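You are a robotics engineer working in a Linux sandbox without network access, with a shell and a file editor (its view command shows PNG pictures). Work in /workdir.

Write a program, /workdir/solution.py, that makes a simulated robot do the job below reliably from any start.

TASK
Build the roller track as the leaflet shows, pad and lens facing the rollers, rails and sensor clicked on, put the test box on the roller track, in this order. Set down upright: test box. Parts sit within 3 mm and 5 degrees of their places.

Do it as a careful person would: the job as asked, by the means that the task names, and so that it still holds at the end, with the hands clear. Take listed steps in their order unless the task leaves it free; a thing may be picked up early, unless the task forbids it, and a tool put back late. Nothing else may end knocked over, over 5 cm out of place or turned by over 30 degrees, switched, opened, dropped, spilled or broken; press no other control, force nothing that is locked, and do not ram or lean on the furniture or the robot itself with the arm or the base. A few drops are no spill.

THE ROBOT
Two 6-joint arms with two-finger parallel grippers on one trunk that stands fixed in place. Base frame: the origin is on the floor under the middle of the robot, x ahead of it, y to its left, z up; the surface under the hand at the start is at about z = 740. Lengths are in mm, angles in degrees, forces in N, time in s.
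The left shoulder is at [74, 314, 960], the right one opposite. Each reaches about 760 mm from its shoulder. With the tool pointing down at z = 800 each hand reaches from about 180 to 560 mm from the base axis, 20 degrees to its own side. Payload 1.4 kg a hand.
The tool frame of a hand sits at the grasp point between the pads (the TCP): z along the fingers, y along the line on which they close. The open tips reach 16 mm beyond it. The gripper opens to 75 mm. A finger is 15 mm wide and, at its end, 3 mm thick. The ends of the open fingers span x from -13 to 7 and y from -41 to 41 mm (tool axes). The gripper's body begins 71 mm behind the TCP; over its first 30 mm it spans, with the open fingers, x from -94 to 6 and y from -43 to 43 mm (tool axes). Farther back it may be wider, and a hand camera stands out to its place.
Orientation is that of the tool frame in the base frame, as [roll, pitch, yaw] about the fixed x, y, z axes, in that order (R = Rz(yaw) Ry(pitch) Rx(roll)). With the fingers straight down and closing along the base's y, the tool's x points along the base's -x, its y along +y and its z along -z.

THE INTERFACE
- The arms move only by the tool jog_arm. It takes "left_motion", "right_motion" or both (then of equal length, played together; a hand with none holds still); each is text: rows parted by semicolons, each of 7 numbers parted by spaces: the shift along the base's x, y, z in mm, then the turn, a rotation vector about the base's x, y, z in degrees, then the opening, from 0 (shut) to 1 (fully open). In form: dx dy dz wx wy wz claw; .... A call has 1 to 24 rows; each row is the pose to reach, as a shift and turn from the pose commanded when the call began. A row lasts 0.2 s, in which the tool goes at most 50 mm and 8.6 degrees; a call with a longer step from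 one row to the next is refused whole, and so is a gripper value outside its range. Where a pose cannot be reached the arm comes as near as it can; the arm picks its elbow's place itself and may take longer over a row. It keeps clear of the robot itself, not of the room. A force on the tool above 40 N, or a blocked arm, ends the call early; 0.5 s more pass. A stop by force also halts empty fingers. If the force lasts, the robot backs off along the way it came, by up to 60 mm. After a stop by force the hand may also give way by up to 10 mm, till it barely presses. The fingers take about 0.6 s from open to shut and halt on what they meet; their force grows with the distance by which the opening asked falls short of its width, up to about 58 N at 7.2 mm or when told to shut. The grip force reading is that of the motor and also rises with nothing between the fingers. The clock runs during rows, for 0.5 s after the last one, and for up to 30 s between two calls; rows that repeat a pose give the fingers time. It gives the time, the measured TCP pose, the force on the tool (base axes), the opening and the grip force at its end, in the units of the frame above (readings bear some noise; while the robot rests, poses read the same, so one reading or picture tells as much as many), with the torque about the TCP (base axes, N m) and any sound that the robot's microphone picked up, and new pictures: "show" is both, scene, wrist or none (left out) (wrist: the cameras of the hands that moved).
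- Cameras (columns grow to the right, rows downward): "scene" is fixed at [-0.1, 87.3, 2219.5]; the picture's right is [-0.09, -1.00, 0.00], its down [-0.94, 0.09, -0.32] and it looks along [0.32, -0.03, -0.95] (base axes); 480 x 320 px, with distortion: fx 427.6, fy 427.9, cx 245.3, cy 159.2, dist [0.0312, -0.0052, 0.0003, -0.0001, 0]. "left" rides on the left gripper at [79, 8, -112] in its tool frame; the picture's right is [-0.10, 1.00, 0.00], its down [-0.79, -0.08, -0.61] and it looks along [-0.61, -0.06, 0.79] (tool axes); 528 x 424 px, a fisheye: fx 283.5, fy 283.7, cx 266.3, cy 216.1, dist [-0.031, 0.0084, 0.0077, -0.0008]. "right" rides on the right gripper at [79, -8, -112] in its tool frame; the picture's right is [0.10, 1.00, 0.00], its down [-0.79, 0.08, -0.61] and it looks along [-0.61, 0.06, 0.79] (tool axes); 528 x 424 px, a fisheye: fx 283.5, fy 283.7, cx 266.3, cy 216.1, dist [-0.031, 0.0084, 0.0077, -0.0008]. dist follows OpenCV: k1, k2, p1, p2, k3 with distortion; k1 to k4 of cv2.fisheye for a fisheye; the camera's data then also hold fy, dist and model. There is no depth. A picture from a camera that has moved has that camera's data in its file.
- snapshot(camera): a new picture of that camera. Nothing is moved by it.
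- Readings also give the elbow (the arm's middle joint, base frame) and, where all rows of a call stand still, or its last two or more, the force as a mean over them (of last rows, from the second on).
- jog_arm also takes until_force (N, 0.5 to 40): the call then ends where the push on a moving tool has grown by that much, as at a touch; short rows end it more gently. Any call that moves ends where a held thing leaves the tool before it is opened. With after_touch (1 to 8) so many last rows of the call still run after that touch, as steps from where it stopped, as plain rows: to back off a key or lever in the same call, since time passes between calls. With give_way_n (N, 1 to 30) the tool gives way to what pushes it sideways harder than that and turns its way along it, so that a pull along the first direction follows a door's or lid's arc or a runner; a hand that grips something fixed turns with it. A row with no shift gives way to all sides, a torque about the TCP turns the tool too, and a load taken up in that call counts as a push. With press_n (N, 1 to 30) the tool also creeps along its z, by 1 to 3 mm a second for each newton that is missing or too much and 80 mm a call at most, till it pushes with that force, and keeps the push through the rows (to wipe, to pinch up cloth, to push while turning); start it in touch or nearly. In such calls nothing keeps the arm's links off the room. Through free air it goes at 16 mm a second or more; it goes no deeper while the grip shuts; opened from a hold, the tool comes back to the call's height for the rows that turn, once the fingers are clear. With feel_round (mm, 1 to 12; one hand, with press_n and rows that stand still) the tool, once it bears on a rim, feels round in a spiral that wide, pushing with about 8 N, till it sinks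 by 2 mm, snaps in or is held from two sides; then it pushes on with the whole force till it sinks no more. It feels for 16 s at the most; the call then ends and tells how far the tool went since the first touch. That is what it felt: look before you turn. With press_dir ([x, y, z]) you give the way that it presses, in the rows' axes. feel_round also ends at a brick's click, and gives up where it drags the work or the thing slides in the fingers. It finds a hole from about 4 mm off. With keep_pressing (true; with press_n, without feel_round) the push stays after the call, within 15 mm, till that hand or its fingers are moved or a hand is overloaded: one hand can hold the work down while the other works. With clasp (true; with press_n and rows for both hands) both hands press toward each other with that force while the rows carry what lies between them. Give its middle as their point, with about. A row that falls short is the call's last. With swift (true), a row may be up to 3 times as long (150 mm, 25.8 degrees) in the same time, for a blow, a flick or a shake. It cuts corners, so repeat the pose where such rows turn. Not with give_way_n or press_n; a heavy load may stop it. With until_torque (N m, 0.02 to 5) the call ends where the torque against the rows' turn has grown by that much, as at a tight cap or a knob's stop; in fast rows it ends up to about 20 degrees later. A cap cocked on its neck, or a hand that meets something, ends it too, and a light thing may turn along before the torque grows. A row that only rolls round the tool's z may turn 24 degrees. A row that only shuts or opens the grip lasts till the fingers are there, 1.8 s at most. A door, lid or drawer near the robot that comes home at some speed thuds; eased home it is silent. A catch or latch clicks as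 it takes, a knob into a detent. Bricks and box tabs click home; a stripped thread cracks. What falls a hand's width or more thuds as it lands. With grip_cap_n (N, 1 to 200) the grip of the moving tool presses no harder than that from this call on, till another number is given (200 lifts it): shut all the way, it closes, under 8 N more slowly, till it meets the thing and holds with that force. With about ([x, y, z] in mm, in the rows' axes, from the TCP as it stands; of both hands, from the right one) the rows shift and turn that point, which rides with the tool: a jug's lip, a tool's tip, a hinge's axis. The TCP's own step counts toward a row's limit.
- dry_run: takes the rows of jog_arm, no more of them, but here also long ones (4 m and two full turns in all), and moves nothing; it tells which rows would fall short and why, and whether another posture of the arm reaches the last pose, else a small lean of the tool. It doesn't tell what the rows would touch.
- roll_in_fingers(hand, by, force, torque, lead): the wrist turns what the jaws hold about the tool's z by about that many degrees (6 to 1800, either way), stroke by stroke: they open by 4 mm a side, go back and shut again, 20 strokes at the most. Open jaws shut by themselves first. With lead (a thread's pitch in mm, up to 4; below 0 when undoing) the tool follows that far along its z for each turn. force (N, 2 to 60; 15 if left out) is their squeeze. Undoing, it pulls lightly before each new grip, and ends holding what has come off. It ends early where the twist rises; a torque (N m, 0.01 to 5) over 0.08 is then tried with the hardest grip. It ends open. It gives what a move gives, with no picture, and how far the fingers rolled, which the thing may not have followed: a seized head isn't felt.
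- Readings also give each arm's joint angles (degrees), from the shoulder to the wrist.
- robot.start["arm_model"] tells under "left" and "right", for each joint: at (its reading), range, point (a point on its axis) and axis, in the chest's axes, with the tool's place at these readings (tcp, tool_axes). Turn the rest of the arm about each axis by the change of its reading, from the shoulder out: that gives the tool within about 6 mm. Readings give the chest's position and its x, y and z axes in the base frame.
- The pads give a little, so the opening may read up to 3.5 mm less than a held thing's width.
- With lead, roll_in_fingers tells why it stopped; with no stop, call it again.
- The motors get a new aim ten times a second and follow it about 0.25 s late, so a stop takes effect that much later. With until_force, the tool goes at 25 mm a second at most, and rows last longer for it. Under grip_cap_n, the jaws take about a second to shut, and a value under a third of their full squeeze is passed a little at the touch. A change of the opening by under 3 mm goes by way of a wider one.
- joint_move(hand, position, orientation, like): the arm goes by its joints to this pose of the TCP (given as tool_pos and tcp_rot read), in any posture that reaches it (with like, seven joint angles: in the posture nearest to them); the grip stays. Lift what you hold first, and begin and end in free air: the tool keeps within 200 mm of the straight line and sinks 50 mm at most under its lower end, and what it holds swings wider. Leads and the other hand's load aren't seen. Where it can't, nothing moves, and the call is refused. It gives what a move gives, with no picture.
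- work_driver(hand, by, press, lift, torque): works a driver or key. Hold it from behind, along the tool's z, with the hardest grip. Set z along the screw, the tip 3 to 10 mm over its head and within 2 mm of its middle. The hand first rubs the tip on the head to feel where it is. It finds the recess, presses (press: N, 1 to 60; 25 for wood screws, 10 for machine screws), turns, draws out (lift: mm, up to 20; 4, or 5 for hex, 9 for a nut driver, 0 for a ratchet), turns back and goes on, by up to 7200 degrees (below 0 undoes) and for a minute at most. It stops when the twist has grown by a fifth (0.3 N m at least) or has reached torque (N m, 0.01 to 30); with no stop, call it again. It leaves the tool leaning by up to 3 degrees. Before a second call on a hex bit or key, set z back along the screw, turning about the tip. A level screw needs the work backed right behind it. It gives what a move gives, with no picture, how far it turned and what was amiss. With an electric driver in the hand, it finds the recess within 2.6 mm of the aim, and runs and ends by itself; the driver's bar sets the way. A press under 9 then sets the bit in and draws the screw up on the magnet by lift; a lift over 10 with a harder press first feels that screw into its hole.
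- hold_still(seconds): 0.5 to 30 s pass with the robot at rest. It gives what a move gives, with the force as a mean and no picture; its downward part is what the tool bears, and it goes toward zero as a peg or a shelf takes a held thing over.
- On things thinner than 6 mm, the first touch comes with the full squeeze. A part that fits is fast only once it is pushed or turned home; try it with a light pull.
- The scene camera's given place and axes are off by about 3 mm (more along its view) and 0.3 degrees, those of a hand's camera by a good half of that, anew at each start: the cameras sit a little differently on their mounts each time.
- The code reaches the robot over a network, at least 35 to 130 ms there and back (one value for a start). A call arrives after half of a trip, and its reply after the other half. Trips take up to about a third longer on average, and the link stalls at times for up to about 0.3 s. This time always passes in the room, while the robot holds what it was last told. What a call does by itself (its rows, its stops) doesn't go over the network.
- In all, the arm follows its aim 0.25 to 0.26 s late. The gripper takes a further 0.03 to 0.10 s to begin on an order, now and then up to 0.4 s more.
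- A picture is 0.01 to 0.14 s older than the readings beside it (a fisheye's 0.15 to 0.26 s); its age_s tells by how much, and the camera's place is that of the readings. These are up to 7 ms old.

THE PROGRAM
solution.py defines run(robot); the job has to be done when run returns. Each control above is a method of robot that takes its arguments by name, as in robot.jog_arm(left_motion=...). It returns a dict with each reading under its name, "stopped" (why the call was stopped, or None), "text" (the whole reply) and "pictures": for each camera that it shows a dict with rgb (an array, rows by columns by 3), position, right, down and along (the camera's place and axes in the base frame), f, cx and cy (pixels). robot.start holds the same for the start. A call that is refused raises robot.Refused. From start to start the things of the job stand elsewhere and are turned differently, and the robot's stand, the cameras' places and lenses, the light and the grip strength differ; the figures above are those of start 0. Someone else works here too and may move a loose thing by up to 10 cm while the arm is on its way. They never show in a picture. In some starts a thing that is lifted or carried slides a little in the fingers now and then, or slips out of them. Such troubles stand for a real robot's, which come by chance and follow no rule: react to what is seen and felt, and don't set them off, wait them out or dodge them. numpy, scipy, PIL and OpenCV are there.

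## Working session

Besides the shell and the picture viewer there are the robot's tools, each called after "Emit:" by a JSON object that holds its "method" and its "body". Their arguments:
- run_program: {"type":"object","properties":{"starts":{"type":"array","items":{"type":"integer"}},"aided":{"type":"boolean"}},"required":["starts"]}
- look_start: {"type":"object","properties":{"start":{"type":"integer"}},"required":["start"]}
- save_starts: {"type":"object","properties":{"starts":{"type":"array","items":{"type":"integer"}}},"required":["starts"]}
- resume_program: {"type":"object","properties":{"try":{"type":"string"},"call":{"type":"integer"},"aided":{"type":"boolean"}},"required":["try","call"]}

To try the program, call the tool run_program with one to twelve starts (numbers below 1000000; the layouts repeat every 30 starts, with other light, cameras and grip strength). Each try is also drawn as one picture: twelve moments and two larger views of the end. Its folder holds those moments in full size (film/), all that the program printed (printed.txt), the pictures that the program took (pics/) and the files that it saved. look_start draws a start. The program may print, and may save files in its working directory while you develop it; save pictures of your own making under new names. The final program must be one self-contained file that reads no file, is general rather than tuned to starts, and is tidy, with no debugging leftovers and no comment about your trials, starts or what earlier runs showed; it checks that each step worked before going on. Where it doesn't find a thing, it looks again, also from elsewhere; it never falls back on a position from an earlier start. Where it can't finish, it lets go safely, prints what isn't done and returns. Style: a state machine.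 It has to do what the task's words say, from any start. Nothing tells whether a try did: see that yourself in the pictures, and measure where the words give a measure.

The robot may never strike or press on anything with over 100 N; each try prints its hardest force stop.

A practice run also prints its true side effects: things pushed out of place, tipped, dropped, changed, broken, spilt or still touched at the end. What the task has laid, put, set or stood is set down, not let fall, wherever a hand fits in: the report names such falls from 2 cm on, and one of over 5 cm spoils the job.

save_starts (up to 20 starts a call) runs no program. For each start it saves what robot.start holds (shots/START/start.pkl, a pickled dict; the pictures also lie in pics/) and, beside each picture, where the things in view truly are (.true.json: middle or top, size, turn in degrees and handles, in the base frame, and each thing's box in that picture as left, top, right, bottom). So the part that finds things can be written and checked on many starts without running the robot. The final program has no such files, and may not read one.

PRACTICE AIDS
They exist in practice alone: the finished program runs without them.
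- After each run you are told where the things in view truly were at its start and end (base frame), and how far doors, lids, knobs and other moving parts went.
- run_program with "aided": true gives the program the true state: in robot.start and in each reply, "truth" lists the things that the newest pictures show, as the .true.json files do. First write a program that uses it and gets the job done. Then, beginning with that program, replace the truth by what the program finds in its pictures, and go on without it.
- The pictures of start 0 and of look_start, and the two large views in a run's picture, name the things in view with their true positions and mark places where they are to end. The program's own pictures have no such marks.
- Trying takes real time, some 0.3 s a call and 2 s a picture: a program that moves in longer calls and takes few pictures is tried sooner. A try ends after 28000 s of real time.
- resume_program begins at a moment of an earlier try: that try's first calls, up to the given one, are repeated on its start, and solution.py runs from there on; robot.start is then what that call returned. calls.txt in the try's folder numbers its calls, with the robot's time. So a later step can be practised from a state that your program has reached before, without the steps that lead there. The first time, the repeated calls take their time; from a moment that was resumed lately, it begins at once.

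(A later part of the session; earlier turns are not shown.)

```bash
cd /workdir; ls; cat solution.py; ls dev dev/src; wc -l dev/src/*
```

```text
__pycache__
dev
pics
runs
shots
solution.py
start0
def run(robot):
    keep=lambda r:print(' | '.join(l for l in r['text'].split('\n') if not l.startswith(('left_joint','right_joint','left_elbow','right_elbow','chest','left_w','left_g','left_tcp','left_tool','right_grip','right_wrist_t')))[:700])
    keep(robot.hold_still(seconds=0.5))
    keep(robot.jog_arm(right_motion='0 0 0 0 0 0 0;0 0 0 0 0 0 0', press_n=8, press_dir=[0,0,-1], feel_round=6))
    keep(robot.jog_arm(right_motion='0 0 0 0 0 0 0;0 0 0 0 0 0 0'))
    z=lambda r:print(r['left_tool_pos'],r['stopped'],[l for l in r['text'].split('\n') if 'short' in l or 'command' in l])
    z(robot.jog_arm(left_motion='0 0 0 0 0 0 1'))
    z(robot.jog_arm(left_motion=';'.join(f'0 {40*i} 0 0 0 0 1' for i in range(1,10))))
    z(robot.jog_arm(left_motion='0 0 0 0 0 0 1'))
    z(robot.jog_arm(left_motion='0 -40 0 0 0 0 1'))
dev:
aided.py
all.pkl
base0.py
build.sh
e1.py
e2.py
e3.py
e4.py
e5.py
e6.py
ed.py
fitall.py
fitframe.py
frame.pkl
hooks.py
kin.py
kin0.py
leaf.pkl
lg.sh
load.py
m.py
old_p7_job.py
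part.sh
pp.py
show.py
src
t1.py
t2.py
t3.py
t4.py
t5.py
t6.py
t7.py
thand.py
tplan.py
truthsite.py
tsurvey.py
view.py
vis.py
x1.py

dev/src:
p1_geometry.py
p2_models.py
p3_vision.py
p4_arm.py
p5_planner.py
p6_survey.py
p7_worker.py
p8_job.py
  181 dev/src/p1_geometry.py
  274 dev/src/p2_models.py
  183 dev/src/p3_vision.py
  154 dev/src/p4_arm.py
  379 dev/src/p5_planner.py
  212 dev/src/p6_survey.py
  174 dev/src/p7_worker.py
  328 dev/src/p8_job.py
 1885 total
```

Emit:
{"method": "resume_program", "body": {"try": "014_start20", "call": 255}}

```text
start 20: the program ran to its end; ended at 428 s after 7 calls; force stops 0; side effects: track eye is still touched; picture: runs/015_start20/film.png
truly, at the start (base frame, mm): track roller middle [298.0, 452.0, 766.0], turned 155.0 degrees; track roller middle [336.0, 434.0, 766.0], turned 155.0 degrees; track roller middle [412.0, 398.0, 766.0], turned 155.0 degrees; track roller middle [450.0, 381.0, 766.0], turned 155.0 degrees; track roller middle [489.0, 363.0, 766.0], turned 155.0 degrees; brake roller middle [374.0, 416.0, 766.0], turned 155.0 degrees; track roller middle [527.0, 345.0, 766.0], turned 155.0 degrees; end stop middle [445.0, -366.0, 771.0], turned 127.0 degrees; guide rail middle [227.0, 69.0, 753.0], turned 92.0 degrees; guide rail middle [290.0, 92.0, 753.0], turned -100.0 degrees; photo sensor middle [262.0, -323.0, 765.0], turned 90.0 degrees; test box middle [433.0, -242.0, 775.0], turned 170.0 degrees; roller track top [455.0, 59.0, 796.0], turned -90.0 degrees; roller cradle middle [412.0, 399.0, 754.0], turned -115.0 degrees
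truly, at the end (base frame, mm): track roller middle [454.0, -67.0, 784.0], turned -90.0 degrees; track roller middle [454.0, 17.0, 784.0], turned 90.0 degrees; track roller middle [454.0, 59.0, 784.0], turned 90.0 degrees; track roller middle [454.0, 101.0, 784.0], turned 90.0 degrees; track roller middle [455.0, 143.0, 784.0], turned 90.0 degrees; brake roller middle [454.0, -25.0, 784.0], turned 90.0 degrees; track roller middle [454.0, 185.0, 784.0], turned 90.0 degrees; end stop middle [458.0, -100.0, 799.0], turned -90.0 degrees; guide rail middle [388.0, 59.0, 811.0], turned 90.0 degrees; guide rail middle [522.0, 59.0, 811.0], turned -90.0 degrees; photo sensor middle [555.0, -4.0, 823.0], turned -90.0 degrees; test box middle [433.0, -242.0, 775.0], turned 170.0 degrees; roller track top [455.0, 59.0, 796.0], turned -90.0 degrees; leaflet middle [792.0, 1.0, 873.0], turned -80.0 degrees; roller cradle middle [413.0, 398.0, 754.0], turned -115.0 degrees
clock: 418.1 | left_mean force: [0.04, 0.26, -0.08] | right_tool_pos: [555.4, -1.3, 855.1] | right_tcp_rot: [179.5, -33.0, 88.8] | right_wrist_force: [-1.7, 0.1, -0.1] | right_mean force: [-3.47, -0.55, -0.13]
clock: 422.8 | left_mean force: [0.02, 0.39, -0.03] | right_tool_pos: [553.8, 3.8, 843.6] | right_tcp_rot: [179.6, -33.3, 89.0] | right_wrist_force: [9.4, 2.5, 0.6] | right_mean force: [-2.41, -1.25, 4.56] | right joints allow a turn about the tool's z of: [0.0, -30.0] | the right tool went since the first touch: [-0.4, 1.2, -0.8] | heard: snap | stopped in row 2 (right hand): it sank and bears again, or is held from two sides; the commanded pose is now the measured one
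clock: 423.7 | left_mean force: [0.26, -0.09, -0.15] | right_tool_pos: [553.7, 3.8, 843.2] | right_tcp_rot: [179.6, -33.3, 89.0] | right_wrist_force: [3.0, 0.4, 1.1] | right_mean force: [3.02, 0.46, 0.76] | right joints allow a turn about the tool's z of: [0.0, -30.0]
[124.3, 530.2, 1000.5] None []
[126.9, 653.0, 999.8] None ['left hand out of reach, approached as far as the arm can: row 4 (row 4: joint 4 at its end (1 is at the shoulder); short by 36.0 mm and 0.0 degrees)']
[126.5, 653.2, 999.7] None []
[123.3, 616.0, 999.5] None []
```

```bash
cd /workdir/dev; ./build.sh; cat build.sh; cat src/p1_geometry.py src/p2_models.py
```

```text
1952 ../solution.py
#!/bin/bash
# build.sh [extra dev files...]; 'final' builds without hooks
cd /workdir/dev
if [ "$1" = final ]; then cat src/p*.py | grep -v '^ *log(' > ../solution.py; else cat src/p*.py hooks.py "$@" > ../solution.py; fi
python3 -m py_compile ../solution.py && wc -l ../solution.py
"""Builds the roller track of the leaflet and sets the test box on it.

The scene camera maps the table. Each part is then carried by a planned grasp; the hand camera fits
edge models of the part and of the frame, and the arm is steered by their difference.
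Lengths are in mm, angles in degrees; poses are 4 x 4 matrices in the base frame.
"""
import copy
from dataclasses import dataclass
from functools import lru_cache

import cv2
import numpy as np
from scipy import fft
from scipy.spatial.transform import Rotation

TABLE = 740.0


class Trouble(Exception):
    """A step did not have the effect that it should have."""


# ---------------------------------------------------------------------------------------------
# Poses
# ---------------------------------------------------------------------------------------------

def rot(vector):
    return Rotation.from_rotvec(np.asarray(vector, float), degrees=True).as_matrix()


def rvec(R):
    return Rotation.from_matrix(R).as_rotvec(degrees=True)


def pose(p=(0, 0, 0), R=np.eye(3)):
    p, R = np.asarray(p, float), np.asarray(R, float)
    T = np.zeros(np.broadcast_shapes(p.shape[:-1], R.shape[:-2]) + (4, 4))
    T[..., :3, :3], T[..., :3, 3], T[..., 3, 3] = R, p, 1
    return T


def turn(x=0, y=0, z=0):
    return pose(R=rot((x, y, z)))


def flat(x, y, yaw, z=TABLE):
    return pose((x, y, z), rot((0, 0, yaw)))


def yaw_of(T):
    return np.degrees(np.arctan2(-T[0, 1], T[1, 1]))


def raised(T, height):
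    return pose((0, 0, height)) @ T


def inv(T):
    R = np.swapaxes(T[..., :3, :3], -1, -2)
    return pose(-(R @ T[..., :3, 3:])[..., 0], R)


def carry(T, points):
    """The points (n x 3) as moved by a pose, or by each of a stack of poses."""
    moved = np.asarray(points, float) @ np.swapaxes(T[..., :3, :3], -1, -2)
    return moved + (T[..., None, :3, 3] if T.ndim > 2 else T[:3, 3])


def twist(d):
    d = np.asarray(d, float)
    return pose(d[..., :3], rot(d[..., 3:]))


def untwist(T):
    return np.concatenate([T[..., :3, 3], rvec(T[..., :3, :3])], -1)


def difference(A, B):
    """The shift and the rotation vector, in base axes, that lead from pose A to pose B."""
    return np.concatenate([B[..., :3, 3] - A[..., :3, 3],
                           rvec(B[..., :3, :3] @ np.swapaxes(A[..., :3, :3], -1, -2))], -1)


def displaced(T, d):
    """The inverse of difference: T shifted and turned about its own origin."""
    d = np.asarray(d, float)
    return pose(T[..., :3, 3] + d[..., :3], rot(d[..., 3:]) @ T[..., :3, :3])


def norm(v):
    return np.linalg.norm(v, axis=-1)


def close(A, B, distance, angle):
    d = difference(A, B)
    return norm(d[:3]) < distance and norm(d[3:]) < angle


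def grid(*axes):
    return np.stack(np.meshgrid(*axes, indexing='ij'), -1).reshape(-1, len(axes)).astype(float)


def span(reach, step):
    count = int(reach / step)
    return np.arange(-count, count + 1) * step


# ---------------------------------------------------------------------------------------------
# Kinematics. A posture is (azimuth, wrist radius, wrist height, pitch, roll, spin).
# ---------------------------------------------------------------------------------------------

SIDE = {'left': 1, 'right': -1}
DOWN = np.diag([-1.0, 1.0, -1.0])
WRIST = np.array([44.0, 0.0, 166.3])
UPPER_ARM, FOREARM, FOREARM_BEND, WRIST_LINK = 264.0, 252.24, 13.76, 74.0
JOINT_LOW = np.array([-148, -88, FOREARM_BEND, -88, 2, -118])
JOINT_HIGH = np.array([173, 118, 175, 88, 178, 118])


def shoulder(hand):
    return np.array([60.0, 300.0 * SIDE[hand], 960.0])


def posture_of(hand, T):
    M = T[..., :3, :3] @ DOWN
    w = T[..., :3, 3] - T[..., :3, :3] @ WRIST - shoulder(hand)
    az = np.arctan2(w[..., 1], w[..., 0])
    c, s = np.cos(az)[..., None], np.sin(az)[..., None]
    ahead, across = c * M[..., 0, :] + s * M[..., 1, :], c * M[..., 1, :] - s * M[..., 0, :]
    return np.stack([np.degrees(az), np.hypot(w[..., 0], w[..., 1]), w[..., 2],
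                     np.degrees(np.arctan2(ahead[..., 2], M[..., 2, 2])),
                     -np.degrees(np.arcsin(np.clip(across[..., 2], -1, 1))),
                     np.degrees(np.arctan2(across[..., 0], across[..., 1]))], -1)


def in_arm_plane(hand, u, radius, height):
    az = np.radians(u[..., 0])
    return shoulder(hand) + np.stack([radius * np.cos(az), radius * np.sin(az), height], -1)


def tool_of(hand, u):
    R = (rot(u[..., :1] * [0, 0, 1]) @ Rotation.from_euler('YXZ', u[..., 3:], degrees=True).as_matrix() @ DOWN)
    return pose(in_arm_plane(hand, u, u[..., 1], u[..., 2]) + R @ WRIST, R)


def forearm_end(u):
    pitch = np.radians(u[..., 3])
    return u[..., 1] + WRIST_LINK * np.sin(pitch), u[..., 2] + WRIST_LINK * np.cos(pitch)


def joints_of(hand, u):
    """Joint angles of a posture; one that is out of reach gets a straight elbow."""
    radius, height = forearm_end(u)
    d = np.clip(np.hypot(radius - 20, height), 30, UPPER_ARM + FOREARM - 1e-6)
    bend = np.degrees(np.arccos((d * d - UPPER_ARM ** 2 - FOREARM ** 2) / (2 * UPPER_ARM * FOREARM)))
    lean = np.degrees(np.arctan2(radius - 20, height)
                      - np.arccos((d * d + UPPER_ARM ** 2 - FOREARM ** 2) / (2 * d * UPPER_ARM)))
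    elbow, s = bend + FOREARM_BEND, SIDE[hand]
    return np.stack([-s * u[..., 0], lean, elbow, u[..., 3] - lean - elbow + 180,
                     90 + s * u[..., 4], s * u[..., 5]], -1)


def joint_room(hand, u):
    """How far the joint that is nearest to its end is from it."""
    q = joints_of(hand, u)
    room = np.minimum(q - JOINT_LOW, JOINT_HIGH - q)
    room[..., 2] -= 12
    return room.min(-1)


def tool_at(hand, q):
    s, lean, fore = SIDE[hand], np.radians(q[..., 1]), np.radians(q[..., 1] + q[..., 2] - FOREARM_BEND)
    pitch = q[..., 1] + q[..., 2] + q[..., 3] - 180
    radius = 20 + UPPER_ARM * np.sin(lean) + FOREARM * np.sin(fore) - WRIST_LINK * np.sin(np.radians(pitch))
    height = UPPER_ARM * np.cos(lean) + FOREARM * np.cos(fore) - WRIST_LINK * np.cos(np.radians(pitch))
    return tool_of(hand, np.stack([-s * q[..., 0], radius, height, pitch, s * (q[..., 4] - 90), s * q[..., 5]], -1))


def joint_jacobian(hand, q):
    """Shift and turn of the tool for one degree of each joint."""
    return difference(tool_at(hand, q), tool_at(hand, q + 0.01 * np.eye(6))).T / 0.01


# ---------------------------------------------------------------------------------------------
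# Models. The frame's x runs along the track toward the end stop, its y toward the sensor post.
# A part's origin is its middle; built in, its axes are those of the frame.
# ---------------------------------------------------------------------------------------------

def box_edges(box, skip=()):
    """The edges of a box (x0, x1, y0, y1, z0, z1), less those of the faces in skip, such as 'z0'."""
    limits = np.reshape(box, (3, 2)).astype(float)
    edges = []
    for axis in range(3):
        i, j = (axis + 1) % 3, (axis + 2) % 3
        for m, n in ((0, 0), (0, 1), (1, 0), (1, 1)):
            if f'{"xyz"[i]}{m}' not in skip and f'{"xyz"[j]}{n}' not in skip:
                ends = np.zeros((2, 3))
                ends[:, axis], ends[:, i], ends[:, j] = limits[axis], limits[i, m], limits[j, n]
                edges.append(ends)
    return edges


def centred(x, y, z):
    return -x, x, -y, y, -z, z


class Shape:
    """A body as a camera sees it: boxes and cylinders that hide things, and the edges that show.

    A cylinder is (axis, middle, radius, half length), a ring is (axis, middle, radius).
    """

    def __init__(self, boxes=(), cylinders=(), lines=(), rings=(), step=2.5):
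        self.boxes = np.sort(np.array(boxes, float).reshape(-1, 3, 2), axis=2)
        self.cylinders = [(axis, np.array(middle, float), radius, half) for axis, middle, radius, half in cylinders]
        points, tangents = [np.zeros((0, 3))], [np.zeros((0, 3))]
        for a, b in np.array(lines, float):
            count = max(1, round(norm(b - a) / step))
            points.append(a + np.outer((np.arange(count) + 0.5) / count, b - a))
            tangents.append(np.tile((b - a) / norm(b - a), (count, 1)))
        for axis, middle, radius in rings:
            angle = np.linspace(0, 2 * np.pi, max(12, round(2 * np.pi * radius / step)), endpoint=False)[:, None]
            e1, e2 = np.eye(3)[(axis + 1) % 3], np.eye(3)[(axis + 2) % 3]
            points.append(middle + radius * (np.cos(angle) * e1 + np.sin(angle) * e2))
            tangents.append(np.cos(angle) * e2 - np.sin(angle) * e1)
        self.points, self.tangents = np.vstack(points), np.vstack(tangents)

    @classmethod
    def union(cls, members):
        """One shape from pairs of a shape and its offset."""
        whole = cls()
        whole.boxes = np.vstack([s.boxes + np.reshape(at, (3, 1)) for s, at in members])
        whole.cylinders = [(a, middle + at, r, h) for s, at in members for a, middle, r, h in s.cylinders]
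        whole.points = np.vstack([s.points + at for s, at in members])
        whole.tangents = np.vstack([s.tangents for s, _ in members])
        return whole

    def outline(self, eye):
        """Edge points and their directions, with the cylinders' silhouettes as seen from eye."""
        points, tangents = [self.points], [self.tangents]
        for axis, middle, radius, half in self.cylinders:
            along = np.eye(3)[axis]
            toward = (eye - middle) * (1 - along)
            ratio = min(radius / norm(toward), 0.99)
            toward /= norm(toward)
            count = max(2, round(half / 1.5))
            line = middle + radius * ratio * toward + np.outer((2 * np.arange(count) + 1) / count - 1, half * along)
            side = radius * np.sqrt(1 - ratio ** 2) * np.cross(along, toward)
            points += [line + side, line - side]
            tangents.append(np.tile(along, (2 * count, 1)))
        return np.vstack(points), np.vstack(tangents)

    def hides(self, eye, points, grow=-0.15):
        """Which of the points lie behind the body."""
        ray = points - eye
        ray[np.abs(ray) < 1e-9] = 1e-9
        end = 1 - 0.3 / norm(ray)
        a = (self.boxes[:, :, 0] - grow - eye) / ray[:, None]
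        b = (self.boxes[:, :, 1] + grow - eye) / ray[:, None]
        enter, leave = np.minimum(a, b).max(2), np.maximum(a, b).min(2)
        hidden = ((enter < leave) & (enter < end[:, None]) & (leave > 0)).any(1)
        for axis, middle, radius, half in self.cylinders:
            origin, across = eye - middle, [(axis + 1) % 3, (axis + 2) % 3]
            square, mixed = (ray[:, across] ** 2).sum(1), ray[:, across] @ origin[across]
            root = mixed ** 2 - square * (origin[across] @ origin[across] - (radius + grow) ** 2)
            root = np.sqrt(np.maximum(root, 0))
            a, b = (-half - grow - origin[axis]) / ray[:, axis], (half + grow - origin[axis]) / ray[:, axis]
            enter = np.maximum((-mixed - root) / square, np.minimum(a, b))
            leave = np.minimum((root - mixed) / square, np.maximum(a, b))
            hidden |= (enter < leave) & (enter < end) & (leave > 0)
        return hidden


SLOT_X = (np.arange(7) - 3) * 42.0
BRAKE_SLOT = 5
PLATE_TOP, AXLE_HEIGHT, CRADLE_AXLE_HEIGHT = 57.5, 43.5, 26.0


def slotted_wall(x0, x1, y0, y1, z0, top, slots, chamfer):
    """Boxes and edges of a wall along x with slots (x, half width, bottom) cut into its top."""
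    boxes, start = [], x0
    corners, skipped = [(x0, z0), (x0, top)], []
    for x, half, bottom in slots:
        boxes += [(start, x - half, y0, y1, z0, top - chamfer / 2), (x - half, x + half, y0, y1, z0, bottom)]
        start = x + half
        skipped += [len(corners), len(corners) + 4]
        corners += [(x - half - chamfer, top), (x - half, top - chamfer), (x - half, bottom),
                    (x + half, bottom), (x + half, top - chamfer), (x + half + chamfer, top)]
    boxes.append((start, x1, y0, y1, z0, top - chamfer / 2))
    corners += [(x1, top), (x1, z0)]
    lines = [[(x, y0, z), (x, y1, z)] for x, z in corners]
    for y in (y0, y1):
        lines += [[(a[0], y, a[1]), (b[0], y, b[1])]
                  for i, (a, b) in enumerate(zip(corners, corners[1:])) if i not in skipped]
    return boxes, lines


def frame_shape():
    boxes, lines, cylinders, rings = [], [], [], []
    slots = [(x, 4.4, 39.5) for x in SLOT_X] + [(161, 7.6, 27.5)]
    for s in (1, -1):
        wall, edges = slotted_wall(-156, 187, 62 * s, 72 * s, 1, PLATE_TOP, slots, 1.5)
        flange = (-156, 187, 72 * s, 86.6 * s, 0, 2.5)
        boxes += wall + [flange]
        lines += edges + box_edges(flange, ['y0', 'z0']) + [[(-156, 62 * s, 1), (187, 62 * s, 1)]]
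        cylinders += [(2, (x, 67 * s, 64.2), 2.9, 6.7) for x in (-105, 105)]
        rings += [(2, (x, 67 * s, 70.9), 2.9) for x in (-105, 105)]
    for box, skip in (((-150.8, -135.6, -62, 62, 1, 16.7), ['y0', 'y1']), ((127.2, 142.4, -62, 62, 1, 16.7), ['y0', 'y1']),
                      ((49.4, 76.7, 87.3, 112.5, 0, 57.2), ['z0']), ((59.3, 66.7, 96.3, 103.7, 57.2, 68.2), [])):
        boxes.append(box)
        lines += box_edges(box, skip)
    return Shape(boxes, cylinders, lines, rings)


def cradle_shape():
    base = (-145, 145, -78, 78, 0, 7)
    boxes, lines = [base], box_edges(base)
    for s in (1, -1):
        wall, edges = slotted_wall(-145, 145, 62 * s, 72 * s, 7, 29, [(x, 4.5, 22) for x in SLOT_X], 0.01)
        boxes, lines = boxes + wall, lines + [e for e in edges if e[0][2] > 28.995 or e[1][2] > 28.995]
    return Shape(boxes, lines=lines, step=3)


def roller_shape():
    ends = (1, -1)
    return Shape(cylinders=[(1, (0, 0, 0), 12.5, 58)] + [(1, (0, 65 * s, 0), 4, 7) for s in ends],
                 rings=[(1, (0, y * s, 0), radius) for s in ends for y, radius in ((58, 12.3), (72, 3.9))])


def block_shape(half, extra=None, rings=(), step=2.5):
    boxes = [centred(*half)] + ([extra] if extra else [])
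    return Shape(boxes, lines=[edge for box in boxes for edge in box_edges(box)], rings=rings, step=step)


def skin_of(half):
    """Points on the faces of a block, a little way in from its edges."""
    inner = [np.linspace(2.5 - h, h - 2.5, int(h / 4) + 2) for h in half]
    return np.vstack([grid(*inner[:axis], [-half[axis], half[axis]], *inner[axis + 1:]) for axis in range(3)])


@dataclass(eq=False)
class Kind:
    """What is known beforehand about one sort of part."""
    name: str
    colour: str
    half: tuple                 # half its size
    shape: Shape
    grips: list                 # (closing axis, grip point, width, cost)
    entry: float                # how far it sinks into its seat
    feet: list                  # where it meets its seat
    wiggle: tuple               # how far it is rubbed about to find its seat: along x, along y, round z
    click: bool = False
    mark: tuple = None          # the colour and the points of what tells its front from its back
    round: bool = False
    gap: float = 10.0           # the room on each side between it and the open fingers
    squeeze: float = 200.0
    eye: tuple = None           # a point that the hand camera should see while it is held

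    def __post_init__(self):
        self.half = np.array(self.half, float)
        self.turns = [turn(z=angle) for angle in ([0] if self.mark else [0, 180])]
        if self.round:
            self.solids = [((0, 0, 0), (0, 49, 0), 12.5), ((0, 0, 0), (0, 68, 0), 4)]
            self.skin = np.vstack([carry(turn(y=angle), grid([0], span(50, 10), [12.5])) for angle in range(0, 360, 30)])
            self.normals = self.skin * (1, 0, 1) / 12.5
        else:
            self.solids, self.skin = [((0, 0, 0), self.half, 0)], skin_of(self.half)
            self.normals = np.trunc(self.skin / self.half)


def roller_kind(name, colour):
    return Kind(name, colour, (12.5, 72, 12.5), roller_shape(), round=True, gap=5.5,
                grips=[(0, (0, y, z), 25, abs(y) / 10 + (z - 3) / 2) for y in (0, -22, 22) for z in (3, 9)],
                entry=18, feet=[(0, -67, 0), (0, 67, 0)], wiggle=(2.5, 0, 0.8))


ROLLER = roller_kind('track roller', 'grey')
BRAKE = roller_kind('brake roller', 'blue')
RAIL = Kind('guide rail', 'blue', (142.5, 7, 13),
            block_shape((142.3, 7, 13), rings=[(2, (x, 0, 13), 3.85) for x in (-105, 105)] * 2, step=2),
            grips=[(1, (x, 0, 8), 14, (x / 28) ** 2) for x in span(120, 15)], eye=(105, 0, 13),
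            entry=13.5, feet=[(-105, 0, -13), (105, 0, -13)], wiggle=(3, 5, 0.7), click=True)
STOP = Kind('end stop', 'yellow', (7, 76, 31), block_shape((6.8, 75.5, 31), (-10.8, -6.8, -44, 44, -1, 25)),
            grips=[(0, (-2, y, 21), 18, abs(y) / 10) for y in (0, -25, 25)] + [(0, (0, y, 21), 14, 25) for y in (-64, 64)],
            entry=30, feet=[(0, -67, -31), (0, 67, -31)], wiggle=(3, 0, 1),
            mark=('dark', grid([-9.5], span(36, 9), [8, 14, 20])))
SENSOR = Kind('photo sensor', 'orange', (11, 9, 25), block_shape((10.6, 8.7, 24.8), (-7.7, 7.7, -9.5, -8.7, 6.5, 22.2), [(2, (0, 3, 25.6), 1.8)], 1.2),
              grips=[(axis, (0, 0, z), width, 4 * axis + (z - 9) / 2) for axis, width in ((0, 22), (1, 18)) for z in (9, 18)],
              entry=11, feet=[(0, 0, -25)], wiggle=(3.5, 3.5, 2), click=True,
              mark=('green', grid(span(0.7, 0.7), 3 + span(0.7, 0.7), [26])))
BOX = Kind('test box', 'brown', (65, 27.5, 35), block_shape((64.6, 27.2, 35), step=3), squeeze=30,
           grips=[(1, (x, 0, 19), 55, abs(x) / 3) for x in (0, -20, 20)],
           entry=6, feet=[(0, 0, -35)], wiggle=(0, 0, 0))
STOCK = {ROLLER: 6, BRAKE: 1, RAIL: 2, STOP: 1, BOX: 1, SENSOR: 1}
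FRAME, CRADLE = frame_shape(), cradle_shape()

FRAME_SOLIDS = ([((15.5, y, 29), (171.5, 5, 28.7), 0) for y in (-67, 67)]
                + [((x, y, 58), (0, 0, 10.5), 3) for x in (-105, 105) for y in (-67, 67)]
                + [((x, 0, 8), (8, 62, 8.5), 0) for x in (-143, 135)]
                + [((63, 100, 29), (14, 12.5, 28.5), 0), ((63, 100, 63), (4, 4, 5.5), 0)])
CRADLE_SOLIDS = [((0, 0, 3.5), (145, 78, 3.5), 0)] + [((0, y, 14.5), (145, 5, 14.5), 0) for y in (-67, 67)]


def leaflet_steps():
    """The leaflet's order of work: each step is a kind of part and its seats in the frame."""
    return [(ROLLER, [pose((x, 0, AXLE_HEIGHT)) for x in np.delete(SLOT_X, BRAKE_SLOT)]),
            (BRAKE, [pose((SLOT_X[BRAKE_SLOT], 0, AXLE_HEIGHT))]),
            (RAIL, [pose((0, y, 71)) for y in (67, -67)]),
            (STOP, [pose((161, 0, 59))]),
            (SENSOR, [pose((63, 100, 83))]),
            (BOX, [pose((0, 0, 91))])]


# The gripper, in tool axes. A finger's section is (z, thickness, x of its back edge).
FINGER = np.array([(16, 3.0, -6), (14, 3.1, -6.1), (8, 4.15, -13.2), (0, 5.6, -21.1), (-10, 7.3, -29.1),
                   (-22, 12.1, -39.1), (-34, 17.1, -49.1), (-46, 22.1, -62), (-58, 24.5, -88)])
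FINGER_FRONT, FULL_OPENING = 6.5, 75.0
GAZE = np.array([-0.21, 0, 0.978])      # the hand camera's line of sight that is clear of the fingers
MOUNT = {'left': pose((79, 7.8, -111.7), rot((-28.46, -31.37, 91.74))),
         'right': pose((79, -7.8, -111.7), rot((-30.58, -27.71, 81.06)))}


def finger_shape(opening):
    """The edges of the fingers that stand out against the table."""
    lines = []
    for s in (1, -1):
        outer = [(6, s * (opening / 2 + thick), z) for z, thick, _ in FINGER[1:-1]]
        back = [(x, s * (opening / 2 + 0.04 * (16 - z)), z) for z, _, x in FINGER[1:-2]]
        tip = [(3, s * (opening / 2 + 0.5), 21.3), (3, s * (opening / 2 + 2), 21.3)]
        lines += [*zip(outer, outer[1:]), *zip(back, back[1:])] + 4 * [tip]
    return Shape(lines=lines, step=1.5)


@lru_cache(None)
def gripper_balls(opening):
    """Balls (x, y, z, radius) that fill the gripper."""
    balls = []
    for z in (14.5, 11, 7, 2, -4, -11, -19, -28, -38, -48):
        thick, back = (np.interp(-z, -FINGER[:, 0], FINGER[:, i]) for i in (1, 2))
        y = opening / 2 + 0.04 * (16 - z) + thick / 2
        for x in np.linspace(back + thick / 2, FINGER_FRONT - thick / 2, 4 if z > 5 or z < -30 else 5):
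            balls += [(x, y, z, thick / 2), (x, -y, z, thick / 2)]
    balls += [(x, y, -72, 17) for x in (-79, -56, -32, -9) for y in (-35, 0, 35)]
    balls += [(-44, 0, z, 33) for z in (-100, -130, -166)]
    balls += [(x, 0, -120, 15) for x in (5, 30, 55)] + [(85, 0, -120, 25)]
    return np.array(balls)


def arm_balls(hand, u):
    """Balls that fill the wrist and the forearm, for a stack of postures."""
    pitch, lean = np.radians(u[:, 3]), np.radians(joints_of(hand, u)[:, 1])
    end, elbow = np.array(forearm_end(u)), np.array([20 + UPPER_ARM * np.sin(lean), UPPER_ARM * np.cos(lean)])
    motor = np.array([u[:, 1] + 65 * np.cos(pitch), u[:, 2] - 65 * np.sin(pitch)])
    middles = [motor] + [end + (elbow - end) * part for part in (0, 0.25, 0.5, 0.75, 1)]
    return np.stack([in_arm_plane(hand, u, *m) for m in middles], 1), np.array([36, 45, 45, 45, 45, 45])
```

```bash
cd /workdir/dev; cat src/p3_vision.py src/p4_arm.py
```

```text
# ---------------------------------------------------------------------------------------------
# Edge fitting. M is always the pose of a shape in the camera's axes.
# ---------------------------------------------------------------------------------------------

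def sample(image, uv):
    uv = np.asarray(uv, np.float32)
    return cv2.remap(image, uv[..., 0], uv[..., 1], cv2.INTER_LINEAR, borderMode=cv2.BORDER_REPLICATE)


class View:
    """A picture, its camera, and a mask of the pixels that the robot does not cover."""

    def __init__(self, picture):
        self.rgb = np.ascontiguousarray(picture['rgb'])
        self.smooth = cv2.GaussianBlur(self.rgb.astype(np.float32), (0, 0), 0.6)
        self.focal = np.array([picture['f'], picture.get('fy', picture['f'])])
        self.centre = np.array([picture['cx'], picture['cy']])
        self.bend, self.fisheye = np.asarray(picture['dist'], float), picture.get('model') == 'fisheye'
        U, _, Vt = np.linalg.svd(np.array([picture['right'], picture['down'], picture['along']], float).T)
        self.T = pose(picture['position'], U @ Vt)
        self.colours, self.free = {}, np.ones(self.rgb.shape[:2], np.uint8)
        if self.fisheye:
            rows, columns = np.indices(self.free.shape)
            self.free[np.hypot(columns - self.centre[0], rows - self.centre[1]) > 1.02 * self.focal[0]] = 0

    def project(self, P):
        k = self.bend
        if self.fisheye:
            radius = np.maximum(np.hypot(P[..., 0], P[..., 1]), 1e-9)
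            angle = np.minimum(np.arctan2(radius, P[..., 2]), 1.5)
            s = angle * angle
            scale = angle * (1 + s * (k[0] + s * (k[1] + s * (k[2] + s * k[3])))) / radius
            return P[..., :2] * scale[..., None] * self.focal + self.centre
        q = P[..., :2] / np.maximum(P[..., 2:], 1.0)
        s = np.minimum((q * q).sum(-1, keepdims=True), 2.0)
        skew = 2 * q * (q @ k[[3, 2]])[..., None] + s * k[[3, 2]]
        return (q * (1 + s * (k[0] + s * (k[1] + s * k[4]))) + skew) * self.focal + self.centre

    def pixels(self, points):
        """Where points of the base frame show."""
        return self.project(carry(inv(self.T), points))

    def sees(self, uv):
        height, width = self.free.shape
        u, v = np.rint(uv[..., 0]).astype(int), np.rint(uv[..., 1]).astype(int)
        inside = (u > 2) & (v > 2) & (u < width - 3) & (v < height - 3)
        return inside & (self.free[np.clip(v, 0, height - 1), np.clip(u, 0, width - 1)] > 0)

    def cover(self, P, margin):
        """Takes the convex outline of points in camera axes out of the free pixels."""
        hull = cv2.convexHull(np.rint(np.clip(self.project(P), -2000, 2000)).astype(np.int32))
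        cv2.fillConvexPoly(self.free, hull, 0)
        cv2.polylines(self.free, [hull], True, 0, 2 * margin + 1)

    def without(self, blocks):
        """A copy of the view with blocks (pose, low corner, high corner) covered."""
        view = copy.copy(self)
        view.free = self.free.copy()
        for T, low, high in blocks:
            corners = grid(*(np.linspace(a, b, 4) for a, b in zip(low, high)))
            view.cover(carry(inv(self.T) @ T, corners), 1)
        return view

    def cover_gripper(self, mount, opening):
        to_camera = inv(mount)
        for side in (1, -1):
            sections = []
            for z, thick, back in FINGER:
                inner = opening / 2 + 0.04 * (16 - z)
                sections.append([(FINGER_FRONT, side * inner, z), (FINGER_FRONT, side * (inner + thick), z),
                                 (back, side * inner, z), (back, side * (inner + 3), z)])
            sections.append([(x, y, -66) for x, y, _ in sections[-1]])
            for pair in zip(sections, sections[1:]):
                self.cover(carry(to_camera, np.vstack(pair)), 2)
        for y in span(42, 14):
            self.cover(carry(to_camera, grid([-94, 6], [y - 7, y + 7], [-62, -90, -140])), 4)


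def visible_edges(view, shape, M, others=()):
    """The shape's edge points that show, their pixels and the edges' normals there."""
    eye = inv(M)[:3, 3]
    points, tangents = shape.outline(eye)
    P = carry(M, points)
    uv = view.project(P)
    step = view.project(P + 0.2 * tangents @ M[:3, :3].T) - uv
    keep = np.flatnonzero(view.sees(uv) & (norm(step) * norm(P) > 0.06 * view.focal[0]))
    keep = keep[~shape.hides(eye, points[keep])]
    for other, M_other in others:
        back = inv(M_other)
        keep = keep[~other.hides(back[:3, 3], carry(back, P[keep]), 1.0)]
    return points[keep], uv[keep], step[keep][:, ::-1] * [-1, 1] / norm(step[keep])[:, None]


def edges_near(view, uv, normal, reach):
    """Offsets and strengths of the picture's four strongest edges along each normal."""
    offsets = np.arange(-reach - 2, reach + 3.0)
    line = uv[:, None] + offsets[:, None] * normal[:, None]
    aside = 1.2 * normal[:, None, ::-1] * [1, -1]
    profile = sum(sample(view.smooth, line + k * aside) for k in (-1, 0, 1)) / 3
    slope = np.sqrt(((profile[:, 2:] - profile[:, :-2]) ** 2).mean(2)) / 2
    a, b, c = slope[:, :-2], slope[:, 1:-1], slope[:, 2:]
    peaks = np.where((b >= a) & (b > c) & view.sees(line[:, 2:-2]), b, 0)
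    places = offsets[2:-2] + 0.5 * (a - c) / np.minimum(a - 2 * b + c, -1e-6)
    best = np.argsort(-peaks, axis=1)[:, :4]
    return np.take_along_axis(places, best, 1), np.take_along_axis(peaks, best, 1)


def soft_match(offsets, strengths, sigma):
    weights = np.clip((strengths - 1.5) / 5, 0, 1) * np.exp(-0.5 * np.minimum((offsets / sigma) ** 2, 60))
    total = weights.sum(1)
    return (weights * offsets).sum(1) / np.maximum(total, 1e-9), total / (total + 0.15)


def edge_maps(view, blur):
    """Edge strength in eight directions."""
    gx, gy = cv2.Sobel(view.smooth, -1, 1, 0, scale=1 / 8), cv2.Sobel(view.smooth, -1, 0, 1, scale=1 / 8)
    xx, yy, xy = (gx * gx).mean(2), (gy * gy).mean(2), (gx * gy).mean(2)
    strength, angle = np.clip((np.sqrt(xx + yy) - 1.5) / 6, 0, 1) * view.free, np.arctan2(2 * xy, xx - yy)
    return np.stack([cv2.GaussianBlur((strength * np.cos(angle - k * np.pi / 4)).astype(np.float32), (0, 0), blur)
                     for k in range(8)])


def direction_index(normal):
    return np.rint(np.arctan2(normal[..., 1], normal[..., 0]) * 8 / np.pi).astype(int) % 8


def search(view, shape, M, about, moves, others=(), count=3):
    """The best few poses among M moved by each twist in moves, taken in the axes of the pose about."""
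    points, uv, normal = visible_edges(view, shape, M, others)
    if len(points) < 8:
        return []
    every = slice(None, None, len(points) // 300 + 1)
    points, uv, direction = points[every], uv[every], direction_index(normal[every])
    maps = edge_maps(view, 1.5)
    flow = (view.project(carry(about @ twist(0.1 * np.eye(6)) @ inv(about) @ M, points)) - uv) * 10
    u, v = (np.clip(uv[:, i] + 0.5 + moves @ flow[:, :, i], 0, maps.shape[2 - i] - 1).astype(np.int32) for i in (0, 1))
    score = maps[direction, v, u].mean(1)
    found = []
    for _ in range(count):
        best = score.argmax()
        found.append(about @ twist(moves[best]) @ inv(about) @ M)
        score[np.hypot(u[:, ::8] - u[best, ::8], v[:, ::8] - v[best, ::8]).mean(1) < 4] = -1
    return found


class Fit:
    """A shape's fitted pose M, the share of its edge points that found an edge, and their number."""

    def __init__(self, M, share=0.0, count=0):
        self.M, self.share, self.count = M, share, count

    def good(self, share=0.5, count=25):
        return self.share >= share and self.share * self.count >= count


def refine(view, shape, M, expected, about, spread, others=(), sigmas=(3, 2, 1.4, 1, 0.7, 0.7)):
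    """Pulls M onto the picture's edges. It may leave expected by spread, in the axes of about."""
    stiffness = np.diag(4 / np.asarray(spread, float) ** 2)
    fit = Fit(M)
    for sigma in sigmas:
        points, uv, normal = visible_edges(view, shape, M, others)
        if len(points) < 8:
            return Fit(M)
        offsets, strengths = edges_near(view, uv, normal, int(2.5 * sigma + 1.5))
        nudged = view.project(carry(about @ twist(0.01 * np.eye(6)) @ inv(about) @ M, points))
        J = ((nudged - uv) * normal).sum(-1).T / 0.01
        away, step = untwist(inv(about) @ M @ inv(expected) @ about), np.zeros(6)
        for _ in range(4):
            residual, weight = soft_match(offsets - (J @ step)[:, None], strengths, sigma)
            A = J.T * weight / (sigma + 0.5) ** 2
            step += np.linalg.solve(A @ J + stiffness, A @ residual - stiffness @ (away + step))
        M = about @ twist(step) @ inv(about) @ M
        fit = Fit(M, weight.mean(), len(weight))
    return fit


def best_fit(view, shape, starts, expected, about, spread, others=(), trust=0.0):
    """The best of the fits from several starts. To beat the first, another has to be better by trust."""
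    fits = [refine(view, shape, M, expected, about, spread, others) for M in starts]
    most = max(fit.count for fit in fits)
    return max(fits, key=lambda fit: (fit.share + trust * (fit is fits[0])) * min(fit.count, 0.8 * most))


# ---------------------------------------------------------------------------------------------
# The arms
# ---------------------------------------------------------------------------------------------

JOINT_STIFFNESS = np.array([80, 80, 80, 10, 10, 10]) * 1000 * (np.pi / 180) ** 2   # N mm per degree, per degree
JOINT_FRICTION = np.array([0.17, 0.38, 0.22, 0.25, 0.22, 0.2])     # by so much a joint stops short of its aim
USUAL_BEND = np.array([0, 0.5, 1.0, 1.0, 0, 0])                    # by so much it truly lies beyond its reading


class Sightings:
    """Learns from camera fixes how the true tool pose differs from its reading (a Gaussian process)."""

    def __init__(self, hand):
        self.hand, self.places, self.errors, self.weights = hand, [], [], []

    def place(self, T):
        q = joints_of(self.hand, posture_of(self.hand, T))
        map_error = np.eye(6)
        map_error[:3, 3:] = np.cross(np.eye(3), T[:3, 3] - (450, 0, TABLE)).T * np.pi / 180
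        return q, joint_jacobian(self.hand, q), map_error * [6, 6, 2, 0.1, 0.1, 0.5]

    @staticmethod
    def covariance(a, b):
        apart = ((a[0] - b[0]) ** 2).sum() / 2
        return (a[1] @ b[1].T * (1.0 + 0.25 * np.exp(-apart / 45 ** 2)) + a[2] @ b[2].T
                + np.diag([0.5] * 3 + [0.02] * 3) * np.exp(-apart / 12 ** 2))

    def error(self, read):
        here = self.place(read)
        return here[1] @ USUAL_BEND + sum(self.covariance(here, p) @ w for p, w in zip(self.places, self.weights))

    def add(self, read, true):
        """The newest fix holds exactly; it replaces those that were made close by."""
        here = self.place(read)
        kept = [i for i, p in enumerate(self.places) if norm(p[0] - here[0]) > 12][-20:]
        self.places = [self.places[i] for i in kept] + [here]
        self.errors = [self.errors[i] for i in kept] + [difference(read, true) - here[1] @ USUAL_BEND]
        K = np.block([[self.covariance(a, b) for b in self.places] for a in self.places])
        noise = np.r_[([2.0] * 3 + [0.1] * 3) * len(kept), [1e-6] * 6]
        self.weights = np.linalg.solve(K + np.diag(noise), np.concatenate(self.errors)).reshape(-1, 6)


def eased(count):
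    """Fractions of a way that start and end gently."""
    speed = np.minimum(np.minimum(np.arange(count), np.arange(count)[::-1]) + 0.6, 2)
    return np.cumsum(speed) / speed.sum()


class Arm:
    """read is the pose that the motors report, aim the one last commanded, true() the best guess."""

    def __init__(self, robot, hand):
        self.robot, self.hand, self.mount = robot, hand, MOUNT[hand]
        self.sightings, self.calibrated, self.snaps, self.sag = Sightings(hand), False, 0, np.zeros(6)
        self.note(robot.start)
        self.aim, self.claw, self.parked = self.read, min(self.opening / FULL_OPENING, 1), False

    def note(self, reply):
        angles = reply[f'{self.hand}_tcp_rot']
        self.read = pose(reply[f'{self.hand}_tool_pos'], Rotation.from_euler('xyz', angles, degrees=True).as_matrix())
        self.opening = reply[f'{self.hand}_grip_width']

    def listen(self, reply):
        self.snaps += sum(line.count('snap') for line in reply['text'].split('\n') if line.startswith('heard'))
        return reply

    def true(self):
        return displaced(self.read, self.sightings.error(self.read))

    def ray(self):
        return self.true()[:3, :3] @ GAZE

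    def reading_for(self, T):
        read = T
        for _ in range(3):
            read = displaced(T, -self.sightings.error(read))
        return read

    def rows(self, aims):
        return '; '.join(' '.join(f'{value:.3f}' for value in (*row, self.claw)) for row in difference(self.aim, aims))

    def play(self, aims, **options):
        """Commands the poses one after the other."""
        for first in range(0, len(aims), 24):
            part = aims[first:first + 24]
            reply = self.listen(self.robot.jog_arm(**{f'{self.hand}_motion': self.rows(part)}, **options))
            self.note(reply)
            self.aim, self.parked = part[-1], False
            if reply['stopped'] or 'short by' in reply['text']:
                self.aim = self.read
                raise Trouble(f'the {self.hand} arm stopped: {reply["stopped"] or "out of reach"}')

    def aim_at(self, aim, step=25.0):
        way = difference(self.aim, aim)
        count = int(max(norm(way[:3]) / step, norm(way[3:]) / 5) + 0.7) + 1
        self.play(displaced(self.aim, eased(count)[:, None] * way))

    def joints(self, T):
        return joints_of(self.hand, posture_of(self.hand, T))

    def aim_for(self, T, friction=1.0):
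        """The aim at which the tool comes to rest at a true pose."""
        goal = self.joints(self.reading_for(T))
        return tool_at(self.hand, goal + self.sag + friction * JOINT_FRICTION * np.tanh((goal - self.joints(self.read)) / 0.3))

    def move(self, T, step=25.0):
        """A straight move through free air to a true pose; what is left over teaches how the arm sags."""
        self.aim_at(self.aim_for(T), step)
        self.sag += 0.2 * np.clip(self.joints(self.reading_for(T)) - self.joints(self.read), -1, 1)

    def follow(self, way, pace=1.0):
        """Plays way(fractions), a path of aims, in as few rows as the pace allows."""
        for count in range(2, 200):
            aims = np.concatenate([self.aim[None], way(eased(count))])
            steps = difference(aims[:-1], aims[1:])
            if norm(steps[:, :3]).max() < 48 * pace and norm(steps[:, 3:]).max() < 8.4 * pace:
                break
        self.play(aims[1:])

    def loaded(self, aim, force):
        """The aim at which the soft joints add a push straight down."""
        q = self.joints(aim)
        return tool_at(self.hand, q - force * joint_jacobian(self.hand, q)[2] / JOINT_STIFFNESS)

    def set_opening(self, opening, **options):
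        self.claw = float(np.clip(opening / FULL_OPENING, 0, 1))
        self.play(self.aim[None], **options)

    def reaches(self, T):
        """Whether the controller would let the tool go straight to a true pose."""
        return 'short' not in self.robot.dry_run(**{f'{self.hand}_motion': self.rows(self.aim_for(T)[None])})['text']

    def calibrate(self, view):
        """Finds from the fingers' edges how the camera sits on its mount."""
        shape, M = finger_shape(self.opening), inv(self.mount)
        starts = search(view, shape, M, np.eye(4), grid(span(4, 1), span(4, 1), span(3, 1.5), [0], [0], [0]))
        fit = best_fit(view, shape, starts, M, np.eye(4), (1.2, 1.2, 1.0, 0.12, 0.12, 0.12))
        if fit.good(0.6):
            self.mount, self.calibrated = inv(fit.M), True

    def look(self):
        view = View(self.listen(self.robot.snapshot(camera=self.hand))['pictures'][self.hand])
        if not self.calibrated:
            self.calibrate(view)
        view.cover_gripper(self.mount, self.opening)
        view.T = self.true() @ self.mount
        return view

    def anchor(self, view, T):
        """Takes T as the true pose of the camera in this view."""
        view.T = T
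        self.sightings.add(self.read, T @ inv(self.mount))
```

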